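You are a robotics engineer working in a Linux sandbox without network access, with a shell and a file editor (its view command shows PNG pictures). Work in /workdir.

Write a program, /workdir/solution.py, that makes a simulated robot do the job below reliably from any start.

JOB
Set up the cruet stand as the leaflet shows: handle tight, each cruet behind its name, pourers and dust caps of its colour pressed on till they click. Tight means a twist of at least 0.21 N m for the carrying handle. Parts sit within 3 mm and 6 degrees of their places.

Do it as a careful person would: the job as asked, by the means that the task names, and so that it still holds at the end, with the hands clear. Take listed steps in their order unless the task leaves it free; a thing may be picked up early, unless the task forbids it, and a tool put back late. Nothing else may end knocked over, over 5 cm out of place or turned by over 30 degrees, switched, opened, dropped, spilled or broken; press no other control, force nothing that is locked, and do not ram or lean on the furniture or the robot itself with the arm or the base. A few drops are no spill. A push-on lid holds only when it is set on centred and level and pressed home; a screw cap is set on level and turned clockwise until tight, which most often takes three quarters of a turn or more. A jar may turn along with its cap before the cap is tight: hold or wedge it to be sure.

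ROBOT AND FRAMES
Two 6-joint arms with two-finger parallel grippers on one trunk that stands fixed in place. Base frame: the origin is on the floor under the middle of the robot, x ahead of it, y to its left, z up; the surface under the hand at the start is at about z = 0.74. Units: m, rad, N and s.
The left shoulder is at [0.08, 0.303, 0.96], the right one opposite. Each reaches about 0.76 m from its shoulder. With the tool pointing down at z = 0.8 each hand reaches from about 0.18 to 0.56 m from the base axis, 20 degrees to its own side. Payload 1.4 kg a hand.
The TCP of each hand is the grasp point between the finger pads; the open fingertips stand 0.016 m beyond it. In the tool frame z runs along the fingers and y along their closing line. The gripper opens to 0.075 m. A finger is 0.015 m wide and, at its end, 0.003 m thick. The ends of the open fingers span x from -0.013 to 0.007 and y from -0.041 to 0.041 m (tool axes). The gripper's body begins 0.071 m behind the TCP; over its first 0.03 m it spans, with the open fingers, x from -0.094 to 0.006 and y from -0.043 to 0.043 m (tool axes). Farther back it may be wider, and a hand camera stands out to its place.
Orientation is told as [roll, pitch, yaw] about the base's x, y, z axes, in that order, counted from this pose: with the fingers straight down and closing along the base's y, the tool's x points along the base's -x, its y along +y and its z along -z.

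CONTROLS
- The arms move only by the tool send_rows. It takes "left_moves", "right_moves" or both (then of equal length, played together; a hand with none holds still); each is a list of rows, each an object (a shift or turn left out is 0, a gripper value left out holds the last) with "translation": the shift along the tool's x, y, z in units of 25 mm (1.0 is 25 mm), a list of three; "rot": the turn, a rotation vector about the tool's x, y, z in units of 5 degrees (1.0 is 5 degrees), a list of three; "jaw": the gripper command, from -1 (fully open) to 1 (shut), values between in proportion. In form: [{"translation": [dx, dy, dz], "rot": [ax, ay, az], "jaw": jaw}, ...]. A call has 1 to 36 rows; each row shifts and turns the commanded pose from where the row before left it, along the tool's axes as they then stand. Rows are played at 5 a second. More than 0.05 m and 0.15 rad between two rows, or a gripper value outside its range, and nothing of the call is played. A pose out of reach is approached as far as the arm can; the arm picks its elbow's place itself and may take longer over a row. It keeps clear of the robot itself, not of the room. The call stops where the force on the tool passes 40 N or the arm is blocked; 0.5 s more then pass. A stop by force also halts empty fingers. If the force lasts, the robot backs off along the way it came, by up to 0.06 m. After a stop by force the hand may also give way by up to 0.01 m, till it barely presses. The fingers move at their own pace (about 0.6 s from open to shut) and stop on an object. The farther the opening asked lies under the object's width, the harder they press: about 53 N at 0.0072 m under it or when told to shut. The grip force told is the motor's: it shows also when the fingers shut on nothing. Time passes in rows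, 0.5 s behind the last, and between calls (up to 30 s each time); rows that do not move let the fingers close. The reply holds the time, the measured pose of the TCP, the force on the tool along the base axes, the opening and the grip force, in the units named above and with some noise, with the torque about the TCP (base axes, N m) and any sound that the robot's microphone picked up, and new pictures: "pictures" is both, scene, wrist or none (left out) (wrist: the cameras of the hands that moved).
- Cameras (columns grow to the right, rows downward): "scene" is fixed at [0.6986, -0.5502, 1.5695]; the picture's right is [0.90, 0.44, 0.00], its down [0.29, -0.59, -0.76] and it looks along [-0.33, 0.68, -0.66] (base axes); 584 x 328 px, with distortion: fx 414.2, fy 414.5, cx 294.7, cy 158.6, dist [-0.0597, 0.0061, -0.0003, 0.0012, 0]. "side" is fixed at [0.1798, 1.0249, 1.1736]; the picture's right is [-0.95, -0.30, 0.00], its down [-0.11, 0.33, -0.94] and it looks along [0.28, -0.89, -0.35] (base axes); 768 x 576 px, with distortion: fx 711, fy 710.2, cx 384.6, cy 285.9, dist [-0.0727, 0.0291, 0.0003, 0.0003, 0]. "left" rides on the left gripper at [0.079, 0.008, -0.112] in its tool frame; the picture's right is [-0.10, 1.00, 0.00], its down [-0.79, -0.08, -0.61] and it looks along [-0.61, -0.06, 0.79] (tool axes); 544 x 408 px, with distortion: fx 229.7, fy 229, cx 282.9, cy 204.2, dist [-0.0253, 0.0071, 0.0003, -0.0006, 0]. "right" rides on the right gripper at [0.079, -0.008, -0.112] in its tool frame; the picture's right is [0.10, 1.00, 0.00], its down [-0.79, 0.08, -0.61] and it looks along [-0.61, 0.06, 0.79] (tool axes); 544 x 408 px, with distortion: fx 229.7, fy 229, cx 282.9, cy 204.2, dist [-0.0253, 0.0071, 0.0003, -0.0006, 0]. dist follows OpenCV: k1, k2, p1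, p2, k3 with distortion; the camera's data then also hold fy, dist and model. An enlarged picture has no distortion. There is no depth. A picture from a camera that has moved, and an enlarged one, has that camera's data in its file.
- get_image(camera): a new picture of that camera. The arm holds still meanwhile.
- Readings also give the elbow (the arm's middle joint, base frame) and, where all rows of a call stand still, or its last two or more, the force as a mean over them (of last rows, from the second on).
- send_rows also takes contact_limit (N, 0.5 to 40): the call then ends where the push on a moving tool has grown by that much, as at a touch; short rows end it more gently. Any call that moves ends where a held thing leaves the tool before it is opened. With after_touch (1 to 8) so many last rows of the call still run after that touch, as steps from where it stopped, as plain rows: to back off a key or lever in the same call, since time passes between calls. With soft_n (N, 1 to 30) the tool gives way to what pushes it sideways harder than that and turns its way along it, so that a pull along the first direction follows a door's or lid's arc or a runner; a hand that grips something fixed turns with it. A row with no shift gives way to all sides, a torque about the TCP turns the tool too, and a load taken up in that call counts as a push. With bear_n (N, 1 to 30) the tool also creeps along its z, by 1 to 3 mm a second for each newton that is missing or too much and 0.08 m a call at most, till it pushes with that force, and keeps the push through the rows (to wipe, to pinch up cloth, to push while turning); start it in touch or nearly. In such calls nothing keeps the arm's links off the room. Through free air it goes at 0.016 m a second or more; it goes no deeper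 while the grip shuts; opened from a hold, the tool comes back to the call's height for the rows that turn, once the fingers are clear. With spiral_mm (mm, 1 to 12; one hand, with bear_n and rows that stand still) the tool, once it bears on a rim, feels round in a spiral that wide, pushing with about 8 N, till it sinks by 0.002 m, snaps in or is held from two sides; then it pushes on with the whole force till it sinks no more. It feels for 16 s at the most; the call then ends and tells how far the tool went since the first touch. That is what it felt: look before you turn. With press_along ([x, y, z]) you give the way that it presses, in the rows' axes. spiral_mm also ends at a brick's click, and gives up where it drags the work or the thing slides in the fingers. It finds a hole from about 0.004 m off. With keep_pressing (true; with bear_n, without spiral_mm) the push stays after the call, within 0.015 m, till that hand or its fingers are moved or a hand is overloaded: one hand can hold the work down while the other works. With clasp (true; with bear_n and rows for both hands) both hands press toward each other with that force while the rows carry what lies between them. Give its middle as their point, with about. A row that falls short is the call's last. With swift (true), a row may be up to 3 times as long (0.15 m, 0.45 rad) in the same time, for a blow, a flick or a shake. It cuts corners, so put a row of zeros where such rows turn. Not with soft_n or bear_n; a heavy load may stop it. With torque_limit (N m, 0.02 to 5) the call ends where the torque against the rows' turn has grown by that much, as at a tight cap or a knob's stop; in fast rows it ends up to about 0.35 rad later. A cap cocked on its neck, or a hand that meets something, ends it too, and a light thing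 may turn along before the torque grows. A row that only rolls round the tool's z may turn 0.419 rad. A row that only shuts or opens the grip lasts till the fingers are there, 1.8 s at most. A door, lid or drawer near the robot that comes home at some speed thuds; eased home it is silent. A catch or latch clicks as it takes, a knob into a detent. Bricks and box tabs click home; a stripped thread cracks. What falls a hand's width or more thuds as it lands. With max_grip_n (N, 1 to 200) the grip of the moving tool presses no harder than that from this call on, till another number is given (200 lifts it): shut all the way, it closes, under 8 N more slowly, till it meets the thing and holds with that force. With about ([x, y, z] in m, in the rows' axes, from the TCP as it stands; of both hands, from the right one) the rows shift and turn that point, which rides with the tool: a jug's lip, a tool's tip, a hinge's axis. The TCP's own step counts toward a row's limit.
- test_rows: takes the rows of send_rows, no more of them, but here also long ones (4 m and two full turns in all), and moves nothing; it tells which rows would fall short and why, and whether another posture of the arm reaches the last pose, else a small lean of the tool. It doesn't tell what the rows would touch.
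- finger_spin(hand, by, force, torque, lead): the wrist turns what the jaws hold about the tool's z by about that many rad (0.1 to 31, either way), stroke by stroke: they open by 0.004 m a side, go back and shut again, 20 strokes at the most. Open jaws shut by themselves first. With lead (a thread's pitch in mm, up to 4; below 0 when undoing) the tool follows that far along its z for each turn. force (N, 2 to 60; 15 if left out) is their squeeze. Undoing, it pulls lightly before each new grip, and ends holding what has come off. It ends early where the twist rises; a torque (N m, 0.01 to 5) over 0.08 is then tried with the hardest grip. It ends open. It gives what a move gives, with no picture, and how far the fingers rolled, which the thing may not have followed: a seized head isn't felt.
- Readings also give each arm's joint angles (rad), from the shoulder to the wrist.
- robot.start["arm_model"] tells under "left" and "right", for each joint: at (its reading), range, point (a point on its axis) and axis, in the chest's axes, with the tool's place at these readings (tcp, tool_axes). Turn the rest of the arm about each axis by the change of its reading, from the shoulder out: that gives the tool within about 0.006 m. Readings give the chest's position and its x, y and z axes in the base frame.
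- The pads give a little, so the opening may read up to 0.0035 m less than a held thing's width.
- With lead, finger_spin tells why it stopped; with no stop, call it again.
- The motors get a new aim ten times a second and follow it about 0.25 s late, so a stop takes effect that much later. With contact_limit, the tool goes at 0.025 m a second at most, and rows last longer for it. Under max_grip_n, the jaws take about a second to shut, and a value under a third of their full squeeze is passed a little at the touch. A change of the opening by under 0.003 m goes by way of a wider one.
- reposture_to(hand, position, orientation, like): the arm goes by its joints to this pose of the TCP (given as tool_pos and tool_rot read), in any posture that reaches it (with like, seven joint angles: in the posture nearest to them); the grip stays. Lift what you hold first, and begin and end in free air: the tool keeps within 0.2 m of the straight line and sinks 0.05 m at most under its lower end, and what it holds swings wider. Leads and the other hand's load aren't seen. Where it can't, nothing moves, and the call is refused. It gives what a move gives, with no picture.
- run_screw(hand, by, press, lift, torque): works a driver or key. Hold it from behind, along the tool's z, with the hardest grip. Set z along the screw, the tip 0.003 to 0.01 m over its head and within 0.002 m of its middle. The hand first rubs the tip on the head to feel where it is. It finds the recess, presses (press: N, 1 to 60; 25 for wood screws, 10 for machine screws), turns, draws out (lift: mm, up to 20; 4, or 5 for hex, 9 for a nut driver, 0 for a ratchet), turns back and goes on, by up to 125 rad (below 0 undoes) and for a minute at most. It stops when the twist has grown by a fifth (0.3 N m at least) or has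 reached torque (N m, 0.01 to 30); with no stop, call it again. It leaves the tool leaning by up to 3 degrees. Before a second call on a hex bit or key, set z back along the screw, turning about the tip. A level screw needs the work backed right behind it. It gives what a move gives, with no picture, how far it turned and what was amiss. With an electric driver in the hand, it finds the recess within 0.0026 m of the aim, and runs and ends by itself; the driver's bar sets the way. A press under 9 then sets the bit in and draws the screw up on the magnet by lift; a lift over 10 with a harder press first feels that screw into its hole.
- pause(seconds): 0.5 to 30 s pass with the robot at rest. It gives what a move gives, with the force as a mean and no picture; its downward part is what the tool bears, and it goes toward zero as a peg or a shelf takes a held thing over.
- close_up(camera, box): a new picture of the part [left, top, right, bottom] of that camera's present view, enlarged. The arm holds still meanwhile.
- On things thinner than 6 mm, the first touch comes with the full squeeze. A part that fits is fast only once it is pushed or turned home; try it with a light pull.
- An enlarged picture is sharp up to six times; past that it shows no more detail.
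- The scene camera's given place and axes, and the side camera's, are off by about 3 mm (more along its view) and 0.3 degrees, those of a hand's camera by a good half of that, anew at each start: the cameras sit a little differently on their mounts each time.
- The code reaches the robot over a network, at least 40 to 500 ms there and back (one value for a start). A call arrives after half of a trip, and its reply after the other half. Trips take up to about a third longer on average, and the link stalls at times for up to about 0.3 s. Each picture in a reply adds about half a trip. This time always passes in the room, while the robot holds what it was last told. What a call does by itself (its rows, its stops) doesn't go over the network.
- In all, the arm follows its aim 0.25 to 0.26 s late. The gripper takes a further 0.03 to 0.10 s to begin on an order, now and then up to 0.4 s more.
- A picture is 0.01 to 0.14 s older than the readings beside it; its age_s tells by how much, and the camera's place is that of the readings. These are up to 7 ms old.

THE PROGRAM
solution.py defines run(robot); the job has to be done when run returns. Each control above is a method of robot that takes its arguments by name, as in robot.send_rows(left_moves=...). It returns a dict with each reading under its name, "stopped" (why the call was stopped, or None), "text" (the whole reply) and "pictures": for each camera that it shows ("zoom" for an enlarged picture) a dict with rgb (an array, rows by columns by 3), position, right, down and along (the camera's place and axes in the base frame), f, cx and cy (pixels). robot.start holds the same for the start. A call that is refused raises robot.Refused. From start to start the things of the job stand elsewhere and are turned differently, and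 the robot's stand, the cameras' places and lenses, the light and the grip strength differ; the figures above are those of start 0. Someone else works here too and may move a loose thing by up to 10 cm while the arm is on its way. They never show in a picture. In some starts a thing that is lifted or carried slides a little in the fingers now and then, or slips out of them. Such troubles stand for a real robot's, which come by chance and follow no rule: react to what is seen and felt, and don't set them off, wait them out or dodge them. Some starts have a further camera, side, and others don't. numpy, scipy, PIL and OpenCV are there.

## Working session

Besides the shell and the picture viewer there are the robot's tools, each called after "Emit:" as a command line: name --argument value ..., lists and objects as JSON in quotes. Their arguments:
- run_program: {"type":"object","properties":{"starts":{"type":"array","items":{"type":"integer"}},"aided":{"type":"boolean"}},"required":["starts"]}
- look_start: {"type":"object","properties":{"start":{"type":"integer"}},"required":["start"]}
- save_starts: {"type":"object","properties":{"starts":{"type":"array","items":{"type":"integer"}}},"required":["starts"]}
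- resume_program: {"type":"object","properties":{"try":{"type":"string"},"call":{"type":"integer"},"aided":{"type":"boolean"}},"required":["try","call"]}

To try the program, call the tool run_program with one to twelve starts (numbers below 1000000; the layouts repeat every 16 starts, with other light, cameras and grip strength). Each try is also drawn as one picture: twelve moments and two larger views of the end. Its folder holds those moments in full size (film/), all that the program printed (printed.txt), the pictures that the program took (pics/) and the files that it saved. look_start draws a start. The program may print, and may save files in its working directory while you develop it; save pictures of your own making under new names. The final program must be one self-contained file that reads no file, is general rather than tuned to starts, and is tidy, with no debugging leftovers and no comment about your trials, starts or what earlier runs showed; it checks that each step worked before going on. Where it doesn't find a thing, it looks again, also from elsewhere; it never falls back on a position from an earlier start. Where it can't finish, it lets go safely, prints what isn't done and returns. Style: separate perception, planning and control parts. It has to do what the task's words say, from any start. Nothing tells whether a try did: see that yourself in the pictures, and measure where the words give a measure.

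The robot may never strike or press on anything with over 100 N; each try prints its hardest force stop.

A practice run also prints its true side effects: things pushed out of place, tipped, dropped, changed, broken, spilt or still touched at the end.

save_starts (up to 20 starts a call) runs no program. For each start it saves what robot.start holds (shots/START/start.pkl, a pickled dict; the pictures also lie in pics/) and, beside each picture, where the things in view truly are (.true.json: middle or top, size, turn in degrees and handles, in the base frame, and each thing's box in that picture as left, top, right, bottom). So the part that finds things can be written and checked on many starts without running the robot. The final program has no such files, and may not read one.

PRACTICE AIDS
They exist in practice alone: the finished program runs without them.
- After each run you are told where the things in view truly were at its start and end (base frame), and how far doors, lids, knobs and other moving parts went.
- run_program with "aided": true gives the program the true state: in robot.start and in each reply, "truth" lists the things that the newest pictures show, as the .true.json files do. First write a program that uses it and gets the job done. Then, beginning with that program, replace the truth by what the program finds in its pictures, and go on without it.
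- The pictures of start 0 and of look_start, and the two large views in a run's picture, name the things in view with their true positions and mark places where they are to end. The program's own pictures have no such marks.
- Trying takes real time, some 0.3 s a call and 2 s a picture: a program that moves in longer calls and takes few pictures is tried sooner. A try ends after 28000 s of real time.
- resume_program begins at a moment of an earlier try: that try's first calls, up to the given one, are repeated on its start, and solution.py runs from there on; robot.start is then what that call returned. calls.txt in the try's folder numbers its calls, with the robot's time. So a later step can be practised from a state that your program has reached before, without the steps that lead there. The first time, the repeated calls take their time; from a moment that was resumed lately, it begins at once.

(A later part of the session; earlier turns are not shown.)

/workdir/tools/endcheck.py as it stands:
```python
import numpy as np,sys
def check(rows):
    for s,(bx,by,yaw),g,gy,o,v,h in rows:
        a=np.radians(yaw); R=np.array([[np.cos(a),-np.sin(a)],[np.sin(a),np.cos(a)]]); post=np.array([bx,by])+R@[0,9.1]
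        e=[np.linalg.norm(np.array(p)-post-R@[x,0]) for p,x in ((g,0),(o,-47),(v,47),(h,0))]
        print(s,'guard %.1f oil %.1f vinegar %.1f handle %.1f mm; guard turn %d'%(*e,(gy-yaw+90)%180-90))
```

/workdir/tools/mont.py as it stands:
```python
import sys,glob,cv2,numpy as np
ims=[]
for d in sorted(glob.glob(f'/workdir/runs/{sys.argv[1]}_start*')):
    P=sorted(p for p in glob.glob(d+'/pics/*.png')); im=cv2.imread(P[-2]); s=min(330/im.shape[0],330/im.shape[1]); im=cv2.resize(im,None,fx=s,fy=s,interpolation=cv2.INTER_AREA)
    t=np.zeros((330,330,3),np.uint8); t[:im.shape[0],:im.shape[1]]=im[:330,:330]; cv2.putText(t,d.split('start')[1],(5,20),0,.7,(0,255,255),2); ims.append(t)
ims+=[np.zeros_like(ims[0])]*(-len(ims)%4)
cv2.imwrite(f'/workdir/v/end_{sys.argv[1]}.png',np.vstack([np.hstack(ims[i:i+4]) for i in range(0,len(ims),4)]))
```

View /workdir/v/end_034.png

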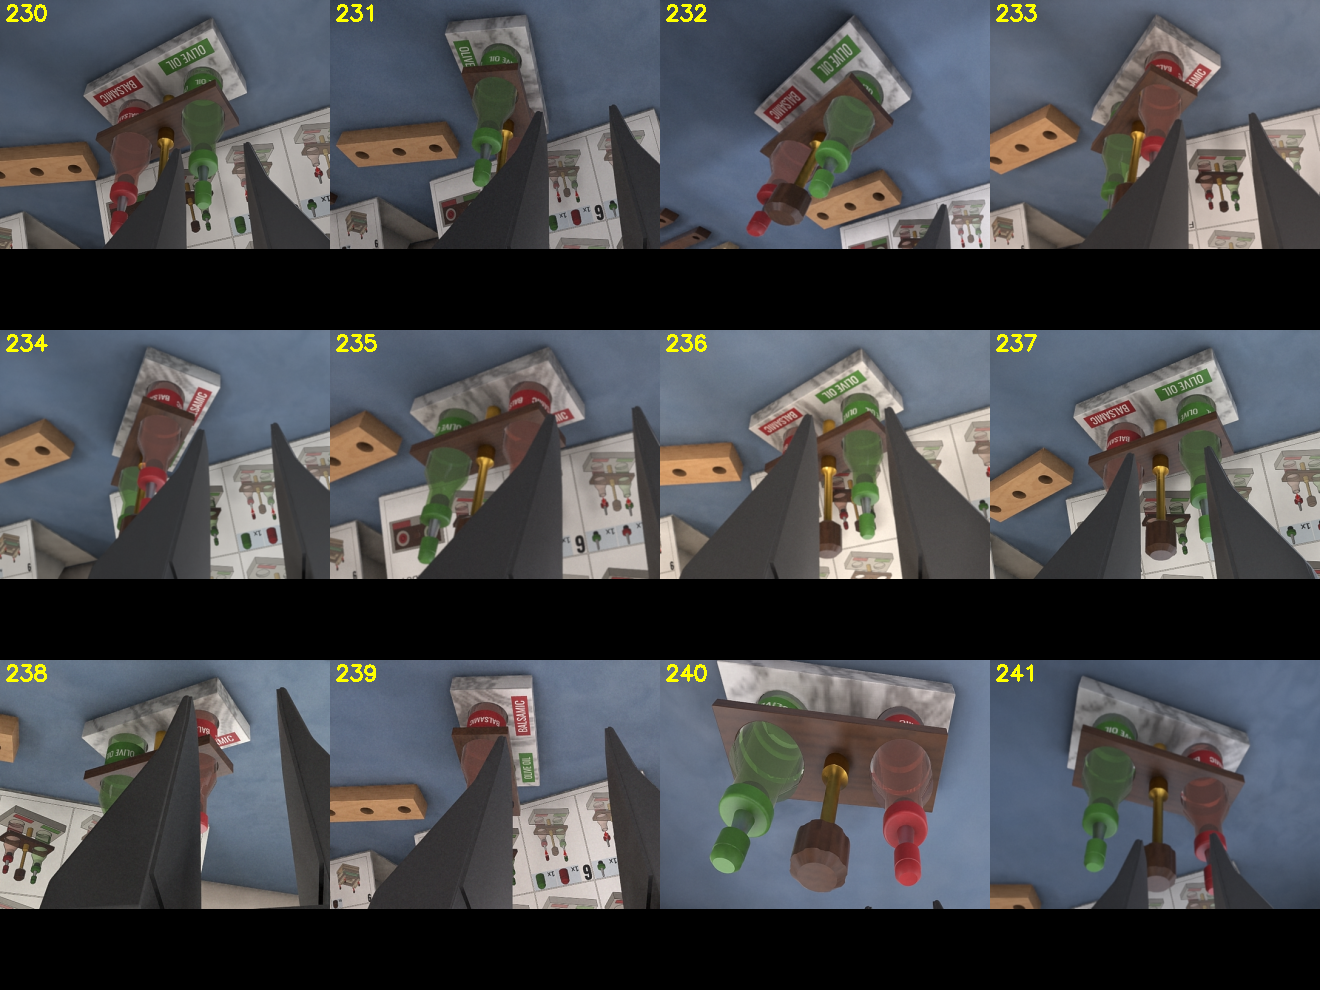

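Emit:
run_program --starts '[242,243,244,245,306,307,308,309,318,319,320,321]'

```text
start 242: the program ran to its end; ended at 843 s after 531 calls; force stops 0; side effects: none; picture: runs/035_start242/film.png
truly, at the start (base frame, m): marble base middle [0.4, 0.064, 0.787], turned -90.0 degrees; walnut guard middle [0.28, 0.22, 0.746], turned -173.0 degrees; oil cruet middle [0.478, 0.227, 0.804], turned -35.0 degrees; vinegar cruet middle [0.289, 0.3, 0.804], turned 173.0 degrees; carrying handle middle [0.451, -0.207, 0.806], turned -93.0 degrees; green pourer middle [0.455, -0.148, 0.783], turned -93.0 degrees; green dust cap middle [0.306, 0.008, 0.751], turned -60.0 degrees; red pourer middle [0.458, -0.09, 0.783], turned -93.0 degrees; red dust cap middle [0.303, -0.106, 0.751], turned -87.0 degrees; long dark slat middle [0.275, -0.498, 0.749], turned -90.0 degrees; green name slat middle [0.33, -0.498, 0.749], turned -90.0 degrees; long dark slat middle [0.385, -0.498, 0.749], turned -90.0 degrees; long dark slat middle [0.44, -0.498, 0.749], turned -90.0 degrees; long pale slat middle [0.495, -0.498, 0.749], turned -90.0 degrees; leaflet middle [0.643, 0.117, 0.873], turned -93.0 degrees; peg block middle [0.454, -0.15, 0.754], turned -93.0 degrees
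truly, at the end (base frame, m): marble base middle [0.4, 0.064, 0.787], turned -91.0 degrees; walnut guard middle [0.409, 0.064, 0.816], turned 89.0 degrees; oil cruet middle [0.408, 0.111, 0.82], turned -126.0 degrees; vinegar cruet middle [0.407, 0.017, 0.82], turned 162.0 degrees; carrying handle middle [0.409, 0.064, 0.882], turned -14.0 degrees; green pourer middle [0.408, 0.111, 0.899], turned -153.0 degrees; green dust cap middle [0.408, 0.111, 0.927], turned 20.0 degrees; red pourer middle [0.407, 0.017, 0.899], turned -4.0 degrees; red dust cap middle [0.407, 0.017, 0.927], turned -77.0 degrees; peg block middle [0.454, -0.149, 0.754], turned -94.0 degrees; long dark slat middle [0.275, -0.498, 0.749], turned -90.0 degrees; green name slat middle [0.33, -0.498, 0.749], turned -90.0 degrees; long dark slat middle [0.385, -0.498, 0.749], turned -90.0 degrees; long dark slat middle [0.44, -0.498, 0.749], turned -90.0 degrees; leaflet middle [0.643, 0.117, 0.873], turned -93.0 degrees; long pale slat middle [0.495, -0.498, 0.749], turned -90.0 degrees
guard: the guard is not where it was
The cruet stand is set up.

start 243: the program ran to its end; ended at 745 s after 523 calls; force stops 0; side effects: none; picture: runs/035_start243/film.png
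truly, at the start (base frame, m): marble base middle [0.492, 0.035, 0.787], turned 84.0 degrees; walnut guard middle [0.367, 0.075, 0.746], turned 75.0 degrees; oil cruet middle [0.658, 0.215, 0.804], turned 160.0 degrees; vinegar cruet middle [0.567, 0.243, 0.804], turned -116.0 degrees; carrying handle middle [0.529, -0.28, 0.806], turned -101.0 degrees; green pourer middle [0.54, -0.221, 0.783], turned -101.0 degrees; green dust cap middle [0.432, -0.083, 0.751], turned -87.0 degrees; red pourer middle [0.55, -0.164, 0.783], turned -101.0 degrees; red dust cap middle [0.345, -0.215, 0.751], turned -130.0 degrees; long dark slat middle [0.325, -0.548, 0.749], turned -90.0 degrees; green name slat middle [0.38, -0.548, 0.749], turned -90.0 degrees; long dark slat middle [0.435, -0.548, 0.749], turned -90.0 degrees; long dark slat middle [0.49, -0.548, 0.749], turned -90.0 degrees; floor board middle [0.325, -0.773, 0.747], turned -90.0 degrees; long pale slat middle [0.545, -0.548, 0.749], turned -90.0 degrees; floor board middle [0.387, -0.773, 0.747], turned -90.0 degrees
truly, at the end (base frame, m): marble base middle [0.491, 0.036, 0.787], turned 83.0 degrees; walnut guard middle [0.482, 0.037, 0.816], turned 83.0 degrees; oil cruet middle [0.477, -0.01, 0.82], turned -169.0 degrees; vinegar cruet middle [0.487, 0.084, 0.82], turned 157.0 degrees; carrying handle middle [0.482, 0.037, 0.882], turned -36.0 degrees; green pourer middle [0.477, -0.01, 0.899], turned -20.0 degrees; green dust cap middle [0.477, -0.01, 0.927], turned -96.0 degrees; red pourer middle [0.487, 0.084, 0.899], turned -127.0 degrees; red dust cap middle [0.487, 0.084, 0.927], turned -87.0 degrees; peg block middle [0.537, -0.223, 0.754], turned -100.0 degrees; long dark slat middle [0.325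, -0.548, 0.749], turned -90.0 degrees; green name slat middle [0.38, -0.548, 0.749], turned -90.0 degrees; long dark slat middle [0.435, -0.548, 0.749], turned -90.0 degrees
The cruet stand is set up.

start 244: the program ran to its end; ended at 629 s after 443 calls; force stops 0; side effects: none; picture: runs/035_start244/film.png
truly, at the start (base frame, m): marble base middle [0.269, 0.062, 0.787], turned 169.0 degrees; walnut guard middle [0.238, -0.159, 0.746], turned 65.0 degrees; oil cruet middle [0.436, 0.039, 0.804], turned -7.0 degrees; vinegar cruet middle [0.43, 0.157, 0.804], turned -85.0 degrees; carrying handle middle [0.42, -0.293, 0.806], turned -109.0 degrees; green pourer middle [0.439, -0.236, 0.783], turned -109.0 degrees; green dust cap middle [0.338, -0.06, 0.751], turned -118.0 degrees; red pourer middle [0.458, -0.181, 0.783], turned -109.0 degrees; red dust cap middle [0.329, -0.225, 0.751], turned -121.0 degrees; peg block middle [0.438, -0.238, 0.754], turned -109.0 degrees; leaflet middle [0.611, 0.14, 0.873], turned -87.0 degrees; long dark slat middle [0.335, -0.548, 0.749], turned -90.0 degrees; green name slat middle [0.28, -0.548, 0.749], turned -90.0 degrees; long dark slat middle [0.39, -0.548, 0.749], turned -90.0 degrees; long dark slat middle [0.225, -0.548, 0.749], turned -90.0 degrees; long pale slat middle [0.445, -0.548, 0.749], turned -90.0 degrees
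truly, at the end (base frame, m): marble base middle [0.27, 0.062, 0.787], turned 169.0 degrees; walnut guard middle [0.268, 0.053, 0.816], turned -11.0 degrees; oil cruet middle [0.314, 0.044, 0.82], turned -43.0 degrees; vinegar cruet middle [0.222, 0.062, 0.82], turned -96.0 degrees; carrying handle middle [0.268, 0.053, 0.882], turned -6.0 degrees; green pourer middle [0.314, 0.044, 0.899], turned -85.0 degrees; green dust cap middle [0.314, 0.044, 0.927], turned 142.0 degrees; red pourer middle [0.222, 0.062, 0.899], turned -118.0 degrees; red dust cap middle [0.222, 0.062, 0.927], turned -30.0 degrees; peg block middle [0.438, -0.238, 0.754], turned -109.0 degrees; leaflet middle [0.611, 0.14, 0.873], turned -87.0 degrees; green name slat middle [0.28, -0.548, 0.749], turned -90.0 degrees; long dark slat middle [0.335, -0.548, 0.749], turned -90.0 degrees; long dark slat middle [0.225, -0.548, 0.749], turned -90.0 degrees; long dark slat middle [0.39, -0.548, 0.749], turned -90.0 degrees; long pale slat middle [0.445, -0.548, 0.749], turned -90.0 degrees
The cruet stand is set up.

start 245: the program ran to its end; ended at 716 s after 492 calls; force stops 0; side effects: none; picture: runs/035_start245/film.png
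truly, at the start (base frame, m): marble base middle [0.406, -0.073, 0.787], turned 91.0 degrees; walnut guard middle [0.42, 0.242, 0.746], turned -66.0 degrees; oil cruet middle [0.544, 0.213, 0.804], turned 168.0 degrees; vinegar cruet middle [0.538, 0.334, 0.804], turned 160.0 degrees; carrying handle middle [0.579, -0.288, 0.806], turned -80.0 degrees; green pourer middle [0.569, -0.229, 0.783], turned -80.0 degrees; green dust cap middle [0.482, -0.156, 0.751], turned 79.0 degrees; red pourer middle [0.559, -0.172, 0.783], turned -80.0 degrees; red dust cap middle [0.547, -0.078, 0.751], turned 128.0 degrees; peg block middle [0.569, -0.231, 0.754], turned -80.0 degrees; long dark slat middle [0.375, -0.548, 0.749], turned -90.0 degrees; green name slat middle [0.43, -0.548, 0.749], turned -90.0 degrees; long dark slat middle [0.485, -0.548, 0.749], turned -90.0 degrees
truly, at the end (base frame, m): marble base middle [0.405, -0.073, 0.787], turned 91.0 degrees; walnut guard middle [0.396, -0.073, 0.816], turned -90.0 degrees; oil cruet middle [0.395, -0.12, 0.82], turned -173.0 degrees; vinegar cruet middle [0.395, -0.025, 0.82], turned 70.0 degrees; carrying handle middle [0.396, -0.073, 0.882], turned -7.0 degrees; green pourer middle [0.395, -0.12, 0.899], turned 8.0 degrees; green dust cap middle [0.395, -0.12, 0.927], turned 149.0 degrees; red pourer middle [0.395, -0.025, 0.899], turned 30.0 degrees; red dust cap middle [0.395, -0.025, 0.927], turned 169.0 degrees; peg block middle [0.567, -0.231, 0.754], turned -80.0 degrees; long dark slat middle [0.375, -0.548, 0.749], turned -90.0 degrees; green name slat middle [0.43, -0.548, 0.749], turned -90.0 degrees
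guard: stopped in row 8 (left hand): the held thing left the tool; the commanded pose is now the measured one
The cruet stand is set up.

start 306: the program ran to its end; ended at 672 s after 471 calls; force stops 0; side effects: none; picture: runs/035_start306/film.png
truly, at the start (base frame, m): marble base middle [0.4, 0.064, 0.787], turned -90.0 degrees; walnut guard middle [0.28, 0.22, 0.746], turned -173.0 degrees; oil cruet middle [0.478, 0.227, 0.804], turned -35.0 degrees; vinegar cruet middle [0.289, 0.3, 0.804], turned 173.0 degrees; carrying handle middle [0.451, -0.207, 0.806], turned -93.0 degrees; green pourer middle [0.455, -0.148, 0.783], turned -93.0 degrees; green dust cap middle [0.306, 0.008, 0.751], turned -60.0 degrees; red pourer middle [0.458, -0.09, 0.783], turned -93.0 degrees; red dust cap middle [0.303, -0.106, 0.751], turned -87.0 degrees; long dark slat middle [0.275, -0.498, 0.749], turned -90.0 degrees; green name slat middle [0.33, -0.498, 0.749], turned -90.0 degrees; long dark slat middle [0.385, -0.498, 0.749], turned -90.0 degrees; long dark slat middle [0.44, -0.498, 0.749], turned -90.0 degrees; long pale slat middle [0.495, -0.498, 0.749], turned -90.0 degrees; floor board middle [0.275, -0.723, 0.747], turned -90.0 degrees; floor board middle [0.337, -0.723, 0.747], turned -90.0 degrees
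truly, at the end (base frame, m): marble base middle [0.399, 0.064, 0.787], turned -91.0 degrees; walnut guard middle [0.408, 0.064, 0.816], turned 89.0 degrees; oil cruet middle [0.409, 0.111, 0.82], turned -125.0 degrees; vinegar cruet middle [0.407, 0.016, 0.82], turned 154.0 degrees; carrying handle middle [0.408, 0.064, 0.882], turned -11.0 degrees; green pourer middle [0.409, 0.111, 0.899], turned -142.0 degrees; green dust cap middle [0.409, 0.111, 0.927], turned -17.0 degrees; red pourer middle [0.407, 0.016, 0.899], turned -3.0 degrees; red dust cap middle [0.407, 0.016, 0.927], turned -152.0 degrees; peg block middle [0.454, -0.15, 0.754], turned -94.0 degrees; long dark slat middle [0.275, -0.498, 0.749], turned -90.0 degrees; green name slat middle [0.33, -0.498, 0.749], turned -90.0 degrees; long dark slat middle [0.385, -0.498, 0.749], turned -90.0 degrees; long dark slat middle [0.44, -0.498, 0.749], turned -90.0 degrees; leaflet middle [0.643, 0.117, 0.873], turned -93.0 degrees; long pale slat middle [0.495, -0.498, 0.749], turned -90.0 degrees
The cruet stand is set up.

start 307: the program ran to its end; ended at 693 s after 493 calls; force stops 0; side effects: none; picture: runs/035_start307/film.png
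truly, at the start (base frame, m): marble base middle [0.492, 0.035, 0.787], turned 84.0 degrees; walnut guard middle [0.367, 0.075, 0.746], turned 75.0 degrees; oil cruet middle [0.658, 0.215, 0.804], turned 160.0 degrees; vinegar cruet middle [0.567, 0.243, 0.804], turned -116.0 degrees; carrying handle middle [0.529, -0.28, 0.806], turned -101.0 degrees; green pourer middle [0.54, -0.221, 0.783], turned -101.0 degrees; green dust cap middle [0.432, -0.083, 0.751], turned -87.0 degrees; red pourer middle [0.55, -0.164, 0.783], turned -101.0 degrees; red dust cap middle [0.345, -0.215, 0.751], turned -130.0 degrees; long dark slat middle [0.325, -0.548, 0.749], turned -90.0 degrees; green name slat middle [0.38, -0.548, 0.749], turned -90.0 degrees; long dark slat middle [0.435, -0.548, 0.749], turned -90.0 degrees; long dark slat middle [0.49, -0.548, 0.749], turned -90.0 degrees; floor board middle [0.325, -0.773, 0.747], turned -90.0 degrees; long pale slat middle [0.545, -0.548, 0.749], turned -90.0 degrees; floor board middle [0.387, -0.773, 0.747], turned -90.0 degrees
truly, at the end (base frame, m): marble base middle [0.491, 0.036, 0.787], turned 84.0 degrees; walnut guard middle [0.483, 0.036, 0.816], turned 84.0 degrees; oil cruet middle [0.476, -0.011, 0.82], turned -178.0 degrees; vinegar cruet middle [0.486, 0.084, 0.82], turned 158.0 degrees; carrying handle middle [0.482, 0.037, 0.882], turned -32.0 degrees; green pourer middle [0.476, -0.011, 0.899], turned -29.0 degrees; green dust cap middle [0.476, -0.011, 0.927], turned -92.0 degrees; red pourer middle [0.486, 0.084, 0.899], turned -156.0 degrees; red dust cap middle [0.486, 0.084, 0.927], turned -114.0 degrees; peg block middle [0.537, -0.222, 0.754], turned -100.0 degrees; long dark slat middle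 [0.325, -0.548, 0.749], turned -90.0 degrees; green name slat middle [0.38, -0.548, 0.749], turned -90.0 degrees
The cruet stand is set up.

start 308: the program ran to its end; ended at 673 s after 489 calls; force stops 0; side effects: none; picture: runs/035_start308/film.png
truly, at the start (base frame, m): marble base middle [0.269, 0.062, 0.787], turned 169.0 degrees; walnut guard middle [0.238, -0.159, 0.746], turned 65.0 degrees; oil cruet middle [0.436, 0.039, 0.804], turned -7.0 degrees; vinegar cruet middle [0.43, 0.157, 0.804], turned -85.0 degrees; carrying handle middle [0.42, -0.293, 0.806], turned -109.0 degrees; green pourer middle [0.439, -0.236, 0.783], turned -109.0 degrees; green dust cap middle [0.338, -0.06, 0.751], turned -118.0 degrees; red pourer middle [0.458, -0.181, 0.783], turned -109.0 degrees; red dust cap middle [0.329, -0.225, 0.751], turned -121.0 degrees; peg block middle [0.438, -0.238, 0.754], turned -109.0 degrees; leaflet middle [0.611, 0.14, 0.873], turned -87.0 degrees; long dark slat middle [0.335, -0.548, 0.749], turned -90.0 degrees; green name slat middle [0.28, -0.548, 0.749], turned -90.0 degrees; long dark slat middle [0.39, -0.548, 0.749], turned -90.0 degrees; long dark slat middle [0.225, -0.548, 0.749], turned -90.0 degrees; long pale slat middle [0.445, -0.548, 0.749], turned -90.0 degrees
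truly, at the end (base frame, m): marble base middle [0.27, 0.061, 0.787], turned 169.0 degrees; walnut guard middle [0.268, 0.052, 0.816], turned -11.0 degrees; oil cruet middle [0.314, 0.043, 0.82], turned -40.0 degrees; vinegar cruet middle [0.221, 0.061, 0.82], turned 13.0 degrees; carrying handle middle [0.268, 0.052, 0.882], turned -12.0 degrees; green pourer middle [0.314, 0.043, 0.899], turned -90.0 degrees; green dust cap middle [0.314, 0.043, 0.927], turned -39.0 degrees; red pourer middle [0.221, 0.061, 0.899], turned -121.0 degrees; red dust cap middle [0.221, 0.061, 0.927], turned -14.0 degrees; peg block middle [0.438, -0.238, 0.754], turned -109.0 degrees; leaflet middle [0.611, 0.14, 0.873], turned -87.0 degrees; green name slat middle [0.28, -0.548, 0.749], turned -90.0 degrees; long dark slat middle [0.335, -0.548, 0.749], turned -90.0 degrees; long dark slat middle [0.225, -0.548, 0.749], turned -90.0 degrees; long dark slat middle [0.39, -0.548, 0.749], turned -90.0 degrees; long pale slat middle [0.445, -0.548, 0.749], turned -90.0 degrees
red cruet: stopped in row 7 (left hand): the held thing left the tool; the commanded pose is now the measured one
The cruet stand is set up.

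start 309: the program ran to its end; ended at 730 s after 471 calls; force stops 0; side effects: none; picture: runs/035_start309/film.png
truly, at the start (base frame, m): marble base middle [0.406, -0.073, 0.787], turned 91.0 degrees; walnut guard middle [0.42, 0.242, 0.746], turned -66.0 degrees; oil cruet middle [0.544, 0.213, 0.804], turned 168.0 degrees; vinegar cruet middle [0.538, 0.334, 0.804], turned 160.0 degrees; carrying handle middle [0.579, -0.288, 0.806], turned -80.0 degrees; green pourer middle [0.569, -0.229, 0.783], turned -80.0 degrees; green dust cap middle [0.482, -0.156, 0.751], turned 79.0 degrees; red pourer middle [0.559, -0.172, 0.783], turned -80.0 degrees; red dust cap middle [0.547, -0.078, 0.751], turned 128.0 degrees; peg block middle [0.569, -0.231, 0.754], turned -80.0 degrees; long dark slat middle [0.375, -0.548, 0.749], turned -90.0 degrees; green name slat middle [0.43, -0.548, 0.749], turned -90.0 degrees; long dark slat middle [0.485, -0.548, 0.749], turned -90.0 degrees; long dark slat middle [0.54, -0.548, 0.749], turned -90.0 degrees; long pale slat middle [0.595, -0.548, 0.749], turned -90.0 degrees
truly, at the end (base frame, m): marble base middle [0.405, -0.072, 0.787], turned 90.0 degrees; walnut guard middle [0.396, -0.073, 0.816], turned -90.0 degrees; oil cruet middle [0.396, -0.12, 0.82], turned -163.0 degrees; vinegar cruet middle [0.396, -0.026, 0.82], turned 70.0 degrees; carrying handle middle [0.396, -0.073, 0.882], turned 1.0 degrees; green pourer middle [0.396, -0.12, 0.899], turned 11.0 degrees; green dust cap middle [0.396, -0.12, 0.927], turned 142.0 degrees; red pourer middle [0.396, -0.026, 0.899], turned 31.0 degrees; red dust cap middle [0.396, -0.026, 0.927], turned 169.0 degrees; peg block middle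 [0.568, -0.232, 0.754], turned -80.0 degrees; long dark slat middle [0.375, -0.548, 0.749], turned -90.0 degrees; green name slat middle [0.43, -0.548, 0.749], turned -90.0 degrees
The cruet stand is set up.

start 318: the program ran to its end; ended at 772 s after 507 calls; force stops 0; side effects: none; picture: runs/035_start318/film.png
truly, at the start (base frame, m): marble base middle [0.54, 0.034, 0.787], turned 92.0 degrees; walnut guard middle [0.322, -0.115, 0.746], turned -135.0 degrees; oil cruet middle [0.706, 0.101, 0.804], turned -151.0 degrees; vinegar cruet middle [0.748, 0.227, 0.804], turned -21.0 degrees; carrying handle middle [0.392, -0.248, 0.806], turned -132.0 degrees; green pourer middle [0.432, -0.204, 0.783], turned -132.0 degrees; green dust cap middle [0.359, 0.006, 0.751], turned -119.0 degrees; red pourer middle [0.471, -0.16, 0.783], turned -132.0 degrees; red dust cap middle [0.408, -0.131, 0.751], turned -121.0 degrees; peg block middle [0.431, -0.205, 0.754], turned -132.0 degrees; long dark slat middle [0.132, -0.412, 0.749], turned -135.0 degrees; green name slat middle [0.093, -0.373, 0.749], turned -135.0 degrees; long dark slat middle [0.171, -0.451, 0.749], turned -135.0 degrees; long dark slat middle [0.054, -0.334, 0.749], turned -135.0 degrees; long pale slat middle [0.21, -0.49, 0.749], turned -135.0 degrees; leaflet middle [0.712, -0.241, 0.873], turned -133.0 degrees
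truly, at the end (base frame, m): marble base middle [0.54, 0.034, 0.787], turned 92.0 degrees; walnut guard middle [0.531, 0.033, 0.816], turned -88.0 degrees; oil cruet middle [0.533, -0.014, 0.82], turned -103.0 degrees; vinegar cruet middle [0.529, 0.08, 0.82], turned -97.0 degrees; carrying handle middle [0.531, 0.033, 0.882], turned -50.0 degrees; green pourer middle [0.533, -0.014, 0.899], turned -72.0 degrees; green dust cap middle [0.533, -0.014, 0.927], turned -78.0 degrees; red pourer middle [0.529, 0.08, 0.899], turned -150.0 degrees; red dust cap middle [0.529, 0.08, 0.927], turned -108.0 degrees; peg block middle [0.431, -0.204, 0.754], turned -132.0 degrees; long dark slat middle [0.132, -0.412, 0.749], turned -135.0 degrees; green name slat middle [0.093, -0.373, 0.749], turned -135.0 degrees; long dark slat middle [0.171, -0.451, 0.749], turned -135.0 degrees; long dark slat middle [0.054, -0.334, 0.749], turned -135.0 degrees; long pale slat middle [0.21, -0.49, 0.749], turned -135.0 degrees; long dark slat middle [0.249, -0.529, 0.749], turned -135.0 degrees
The cruet stand is set up.

start 319: the program ran to its end; ended at 862 s after 564 calls; force stops 0; side effects: none; picture: runs/035_start319/film.png
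truly, at the start (base frame, m): marble base middle [0.512, 0.073, 0.787], turned 159.0 degrees; walnut guard middle [0.349, 0.009, 0.746], turned -91.0 degrees; oil cruet middle [0.512, 0.241, 0.804], turned -61.0 degrees; vinegar cruet middle [0.504, 0.312, 0.804], turned -94.0 degrees; carrying handle middle [0.539, -0.241, 0.806], turned -110.0 degrees; green pourer middle [0.559, -0.184, 0.783], turned -110.0 degrees; green dust cap middle [0.56, -0.029, 0.751], turned -128.0 degrees; red pourer middle [0.578, -0.129, 0.783], turned -110.0 degrees; red dust cap middle [0.472, -0.192, 0.751], turned -118.0 degrees; long dark slat middle [0.375, -0.498, 0.749], turned -90.0 degrees; green name slat middle [0.43, -0.498, 0.749], turned -90.0 degrees; long dark slat middle [0.485, -0.498, 0.749], turned -90.0 degrees; floor board middle [0.375, -0.723, 0.747], turned -90.0 degrees; long dark slat middle [0.54, -0.498, 0.749], turned -90.0 degrees; floor board middle [0.437, -0.723, 0.747], turned -90.0 degrees; long pale slat middle [0.595, -0.498, 0.749], turned -90.0 degrees
truly, at the end (base frame, m): marble base middle [0.512, 0.071, 0.787], turned 159.0 degrees; walnut guard middle [0.508, 0.063, 0.816], turned -22.0 degrees; oil cruet middle [0.553, 0.045, 0.82], turned -5.0 degrees; vinegar cruet middle [0.466, 0.081, 0.82], turned -126.0 degrees; carrying handle middle [0.509, 0.063, 0.882], turned -53.0 degrees; green pourer middle [0.553, 0.045, 0.899], turned -24.0 degrees; green dust cap middle [0.553, 0.045, 0.927], turned -131.0 degrees; red pourer middle [0.466, 0.081, 0.899], turned -99.0 degrees; red dust cap middle [0.466, 0.081, 0.927], turned -58.0 degrees; peg block middle [0.557, -0.186, 0.754], turned -110.0 degrees; long dark slat middle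 [0.375, -0.498, 0.749], turned -90.0 degrees; green name slat middle [0.43, -0.498, 0.749], turned -90.0 degrees; long dark slat middle [0.485, -0.498, 0.749], turned -90.0 degrees
The cruet stand is set up.

start 320: the program ran to its end; ended at 749 s after 490 calls; force stops 0; side effects: none; picture: runs/035_start320/film.png
truly, at the start (base frame, m): marble base middle [0.461, 0.498, 0.787], turned 145.0 degrees; walnut guard middle [0.45, 0.211, 0.746], turned -122.0 degrees; oil cruet middle [0.56, 0.168, 0.804], turned -105.0 degrees; vinegar cruet middle [0.463, 0.348, 0.804], turned -157.0 degrees; carrying handle middle [0.502, -0.039, 0.806], turned -124.0 degrees; green pourer middle [0.535, 0.011, 0.783], turned -124.0 degrees; green dust cap middle [0.381, -0.004, 0.751], turned -64.0 degrees; red pourer middle [0.568, 0.06, 0.783], turned -124.0 degrees; red dust cap middle [0.301, -0.086, 0.751], turned -112.0 degrees; long dark slat middle [0.325, -0.448, 0.749], turned -90.0 degrees; green name slat middle [0.38, -0.448, 0.749], turned -90.0 degrees; long dark slat middle [0.435, -0.448, 0.749], turned -90.0 degrees; long dark slat middle [0.49, -0.448, 0.749], turned -90.0 degrees; long pale slat middle [0.545, -0.448, 0.749], turned -90.0 degrees; floor board middle [0.325, -0.673, 0.747], turned -90.0 degrees; long dark slat middle [0.6, -0.448, 0.749], turned -90.0 degrees
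truly, at the end (base frame, m): marble base middle [0.461, 0.497, 0.787], turned 145.0 degrees; walnut guard middle [0.456, 0.49, 0.816], turned -35.0 degrees; oil cruet middle [0.494, 0.463, 0.82], turned -20.0 degrees; vinegar cruet middle [0.417, 0.517, 0.82], turned 168.0 degrees; carrying handle middle [0.456, 0.49, 0.882], turned -16.0 degrees; green pourer middle [0.494, 0.463, 0.899], turned -27.0 degrees; green dust cap middle [0.494, 0.463, 0.927], turned -38.0 degrees; red pourer middle [0.417, 0.517, 0.899], turned -160.0 degrees; red dust cap middle [0.417, 0.517, 0.927], turned 81.0 degrees; long dark slat middle [0.325, -0.448, 0.749], turned -90.0 degrees; green name slat middle [0.38, -0.448, 0.749], turned -90.0 degrees; long dark slat middle [0.435, -0.448, 0.749], turned -90.0 degrees; long dark slat middle [0.49, -0.448, 0.749], turned -90.0 degrees; long pale slat middle [0.545, -0.448, 0.749], turned -90.0 degrees; peg block middle [0.533, 0.011, 0.754], turned -124.0 degrees
guard: the guard is not where it was
The cruet stand is set up.

start 321: the program ran to its end; ended at 825 s after 524 calls; force stops 0; side effects: none; picture: runs/035_start321/film.png
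truly, at the start (base frame, m): marble base middle [0.399, 0.166, 0.787], turned 47.0 degrees; walnut guard middle [0.376, -0.017, 0.746], turned -168.0 degrees; oil cruet middle [0.557, 0.09, 0.804], turned -79.0 degrees; vinegar cruet middle [0.569, 0.206, 0.804], turned -50.0 degrees; carrying handle middle [0.507, -0.267, 0.806], turned -115.0 degrees; green pourer middle [0.533, -0.212, 0.783], turned -115.0 degrees; green dust cap middle [0.42, -0.142, 0.751], turned -15.0 degrees; red pourer middle [0.557, -0.16, 0.783], turned -115.0 degrees; red dust cap middle [0.386, -0.222, 0.751], turned -103.0 degrees; peg block middle [0.532, -0.214, 0.754], turned -115.0 degrees; leaflet middle [0.716, -0.019, 0.873], turned -89.0 degrees
truly, at the end (base frame, m): marble base middle [0.399, 0.166, 0.787], turned 47.0 degrees; walnut guard middle [0.392, 0.173, 0.816], turned -133.0 degrees; oil cruet middle [0.36, 0.138, 0.82], turned -29.0 degrees; vinegar cruet middle [0.423, 0.208, 0.82], turned -173.0 degrees; carrying handle middle [0.392, 0.172, 0.882], turned -48.0 degrees; green pourer middle [0.36, 0.138, 0.899], turned -68.0 degrees; green dust cap middle [0.36, 0.138, 0.927], turned 15.0 degrees; red pourer middle [0.423, 0.208, 0.899], turned -128.0 degrees; red dust cap middle [0.423, 0.208, 0.927], turned -7.0 degrees; peg block middle [0.53, -0.214, 0.754], turned -115.0 degrees; long dark slat middle [0.325, -0.548, 0.749], turned -90.0 degrees; green name slat middle [0.38, -0.548, 0.749], turned -90.0 degrees; long dark slat middle [0.435, -0.548, 0.749], turned -90.0 degrees
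The cruet stand is set up.
```

```bash
cd /workdir/tools; cat > /tmp/e.py <<'EOF'
from endcheck import check
check([(242,(400,64,-91),(409,64),89,(408,111),(407,17),(409,64)),
(243,(491,36,83),(482,37),83,(477,-10),(487,84),(482,37)),
(244,(270,62,169),(268,53),-11,(314,44),(222,62),(268,53)),
(245,(405,-73,91),(396,-73),-90,(395,-120),(395,-25),(396,-73)),
(306,(399,64,-91),(408,64),89,(409,111),(407,16),(408,64)),
(307,(491,36,84),(483,36),84,(476,-11),(486,84),(482,37)),
(308,(270,61,169),(268,52),-11,(314,43),(221,61),(268,52)),
(309,(405,-72,90),(396,-73),-90,(396,-120),(396,-26),(396,-73)),
(318,(540,34,92),(531,33),-88,(533,-14),(529,80),(531,33)),
(319,(512,71,159),(508,63),-22,(553,45),(466,81),(509,63)),
(320,(461,497,145),(456,490),-35,(494,463),(417,517),(456,490)),
(321,(399,166,47),(392,173),-133,(360,138),(423,208),(392,172))])
EOF
PYTHONPATH=.:$PYTHONPATH python /tmp/e.py; python mont.py 035; cd ..; cmp solution.py runs/035_start321/solution.py && echo same; sed -n 1,26p solution.py; grep -n -i -E "open\(|pickle|truth|debug|start ?[0-9]|trial|todo|aided|sleep" solution.py; grep -n "#" solution.py | grep -v "# ====" | cut -c1-150; grep -c "print(" solution.py
```

```text
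242 guard 0.2 oil 1.9 vinegar 1.3 handle 0.2 mm; guard turn 0
243 guard 0.1 oil 0.9 vinegar 0.7 handle 0.1 mm; guard turn 0
244 guard 0.3 oil 0.4 vinegar 0.1 handle 0.3 mm; guard turn 0
245 guard 0.2 oil 1.7 vinegar 1.2 handle 0.2 mm; guard turn -1
306 guard 0.2 oil 0.2 vinegar 0.9 handle 0.2 mm; guard turn 0
307 guard 1.4 oil 1.6 vinegar 0.9 handle 0.1 mm; guard turn 0
308 guard 0.3 oil 0.4 vinegar 1.1 handle 0.3 mm; guard turn 0
309 guard 1.0 oil 1.0 vinegar 1.0 handle 1.0 mm; guard turn 0
318 guard 0.7 oil 0.8 vinegar 0.7 handle 0.7 mm; guard turn 0
319 guard 0.9 oil 0.8 vinegar 2.0 handle 0.6 mm; guard turn -1
320 guard 0.5 oil 0.5 vinegar 0.6 handle 0.5 mm; guard turn 0
321 guard 0.9 oil 0.3 vinegar 2.0 handle 0.4 mm; guard turn 0
same
"""Sets up the cruet stand as its leaflet shows: guard, carrying handle, cruets, pourers, dust caps.

Perception  Solid models of the parts are searched for in wide pictures and fitted to the edges in enlarged ones.
            One Kalman filter holds the parts' poses together with the errors of the arms and the cameras.
Planning    Chooses the hand, the grip, the side to work from, free routes and places to look from.
Control     Moves the soft arms to measured targets and makes them push with given forces.
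The job     Takes each part and seats it while both hand cameras watch. The handle is screwed on until the twist
            shows it tight; pourers and caps are pressed until they click. Each step is checked, and a part that has
            been moved or dropped is searched for and taken again.

Units are m, rad and N, unless told otherwise.
"""

from collections import namedtuple
from contextlib import contextmanager
from functools import lru_cache
from itertools import compress, cycle, product

import cv2
import numpy as np
from scipy.ndimage import distance_transform_edt
from scipy.sparse.csgraph import dijkstra
from scipy.spatial import ConvexHull
from scipy.spatial.transform import Rotation

MM = 0.001
32:# Geometry: poses are 4 x 4 matrices in the robot's base frame
123:# Arm kinematics, in the frame of the arm's root; both arms share these angles:
124:# azimuth, shoulder, elbow, wrist pitch, wrist yaw, roll
183:# Perception: solid models
186:# Looks of each surface, as (log red/green, log blue/green, log brightness): mean and spread.
383:# Perception: the parts, the things around them and the robot (sizes in mm)
475:    # height, extent in x, inner and outer face; then the trust in the edges up to the next level
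582:# Perception: pictures, and fitting the models to their edges
749:# Perception: one Kalman filter over a tree of frames (arms, cameras, parts)
968:# Perception: searching wide views for a thing
1153:# Perception: what is known of the table
1157:EXPECTED, STRAY_COST = 0.35, 1.0  # score for being in an expected place, and against each metre from the last one
1401:# Planning: where each part belongs
1476:# Planning: free room, routes, grasps and viewpoints
1486:# Grip: the tool's pose in a part's frame, the part's width there, and by how much more the fingers are opened.
1487:# Transfer: who takes a part and how, with the tool's poses at which it is put down.
1823:# Control: one arm. Its joints are springs with friction, so each aim is the wanted angle
1824:# plus a lead for the friction plus the twist that gives the wanted force.
2050:# The job: getting about and looking round
2053:# Places high over the near edge of the table to look from: reach, turn toward the middle, tilt.
2184:# The job: taking each part and seating it
5
```

View /workdir/v/end_035.png

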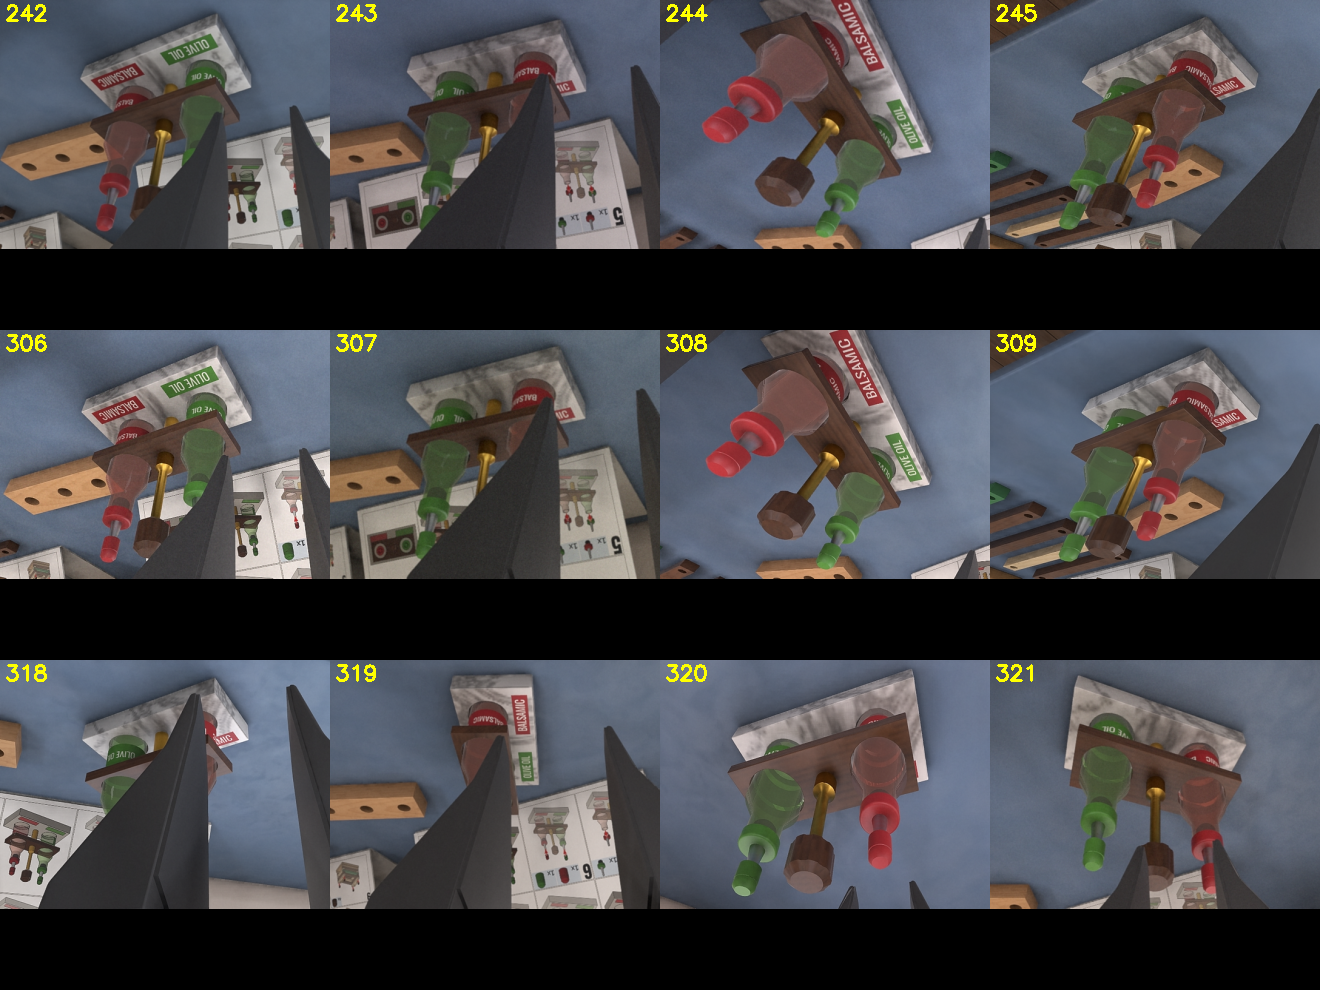

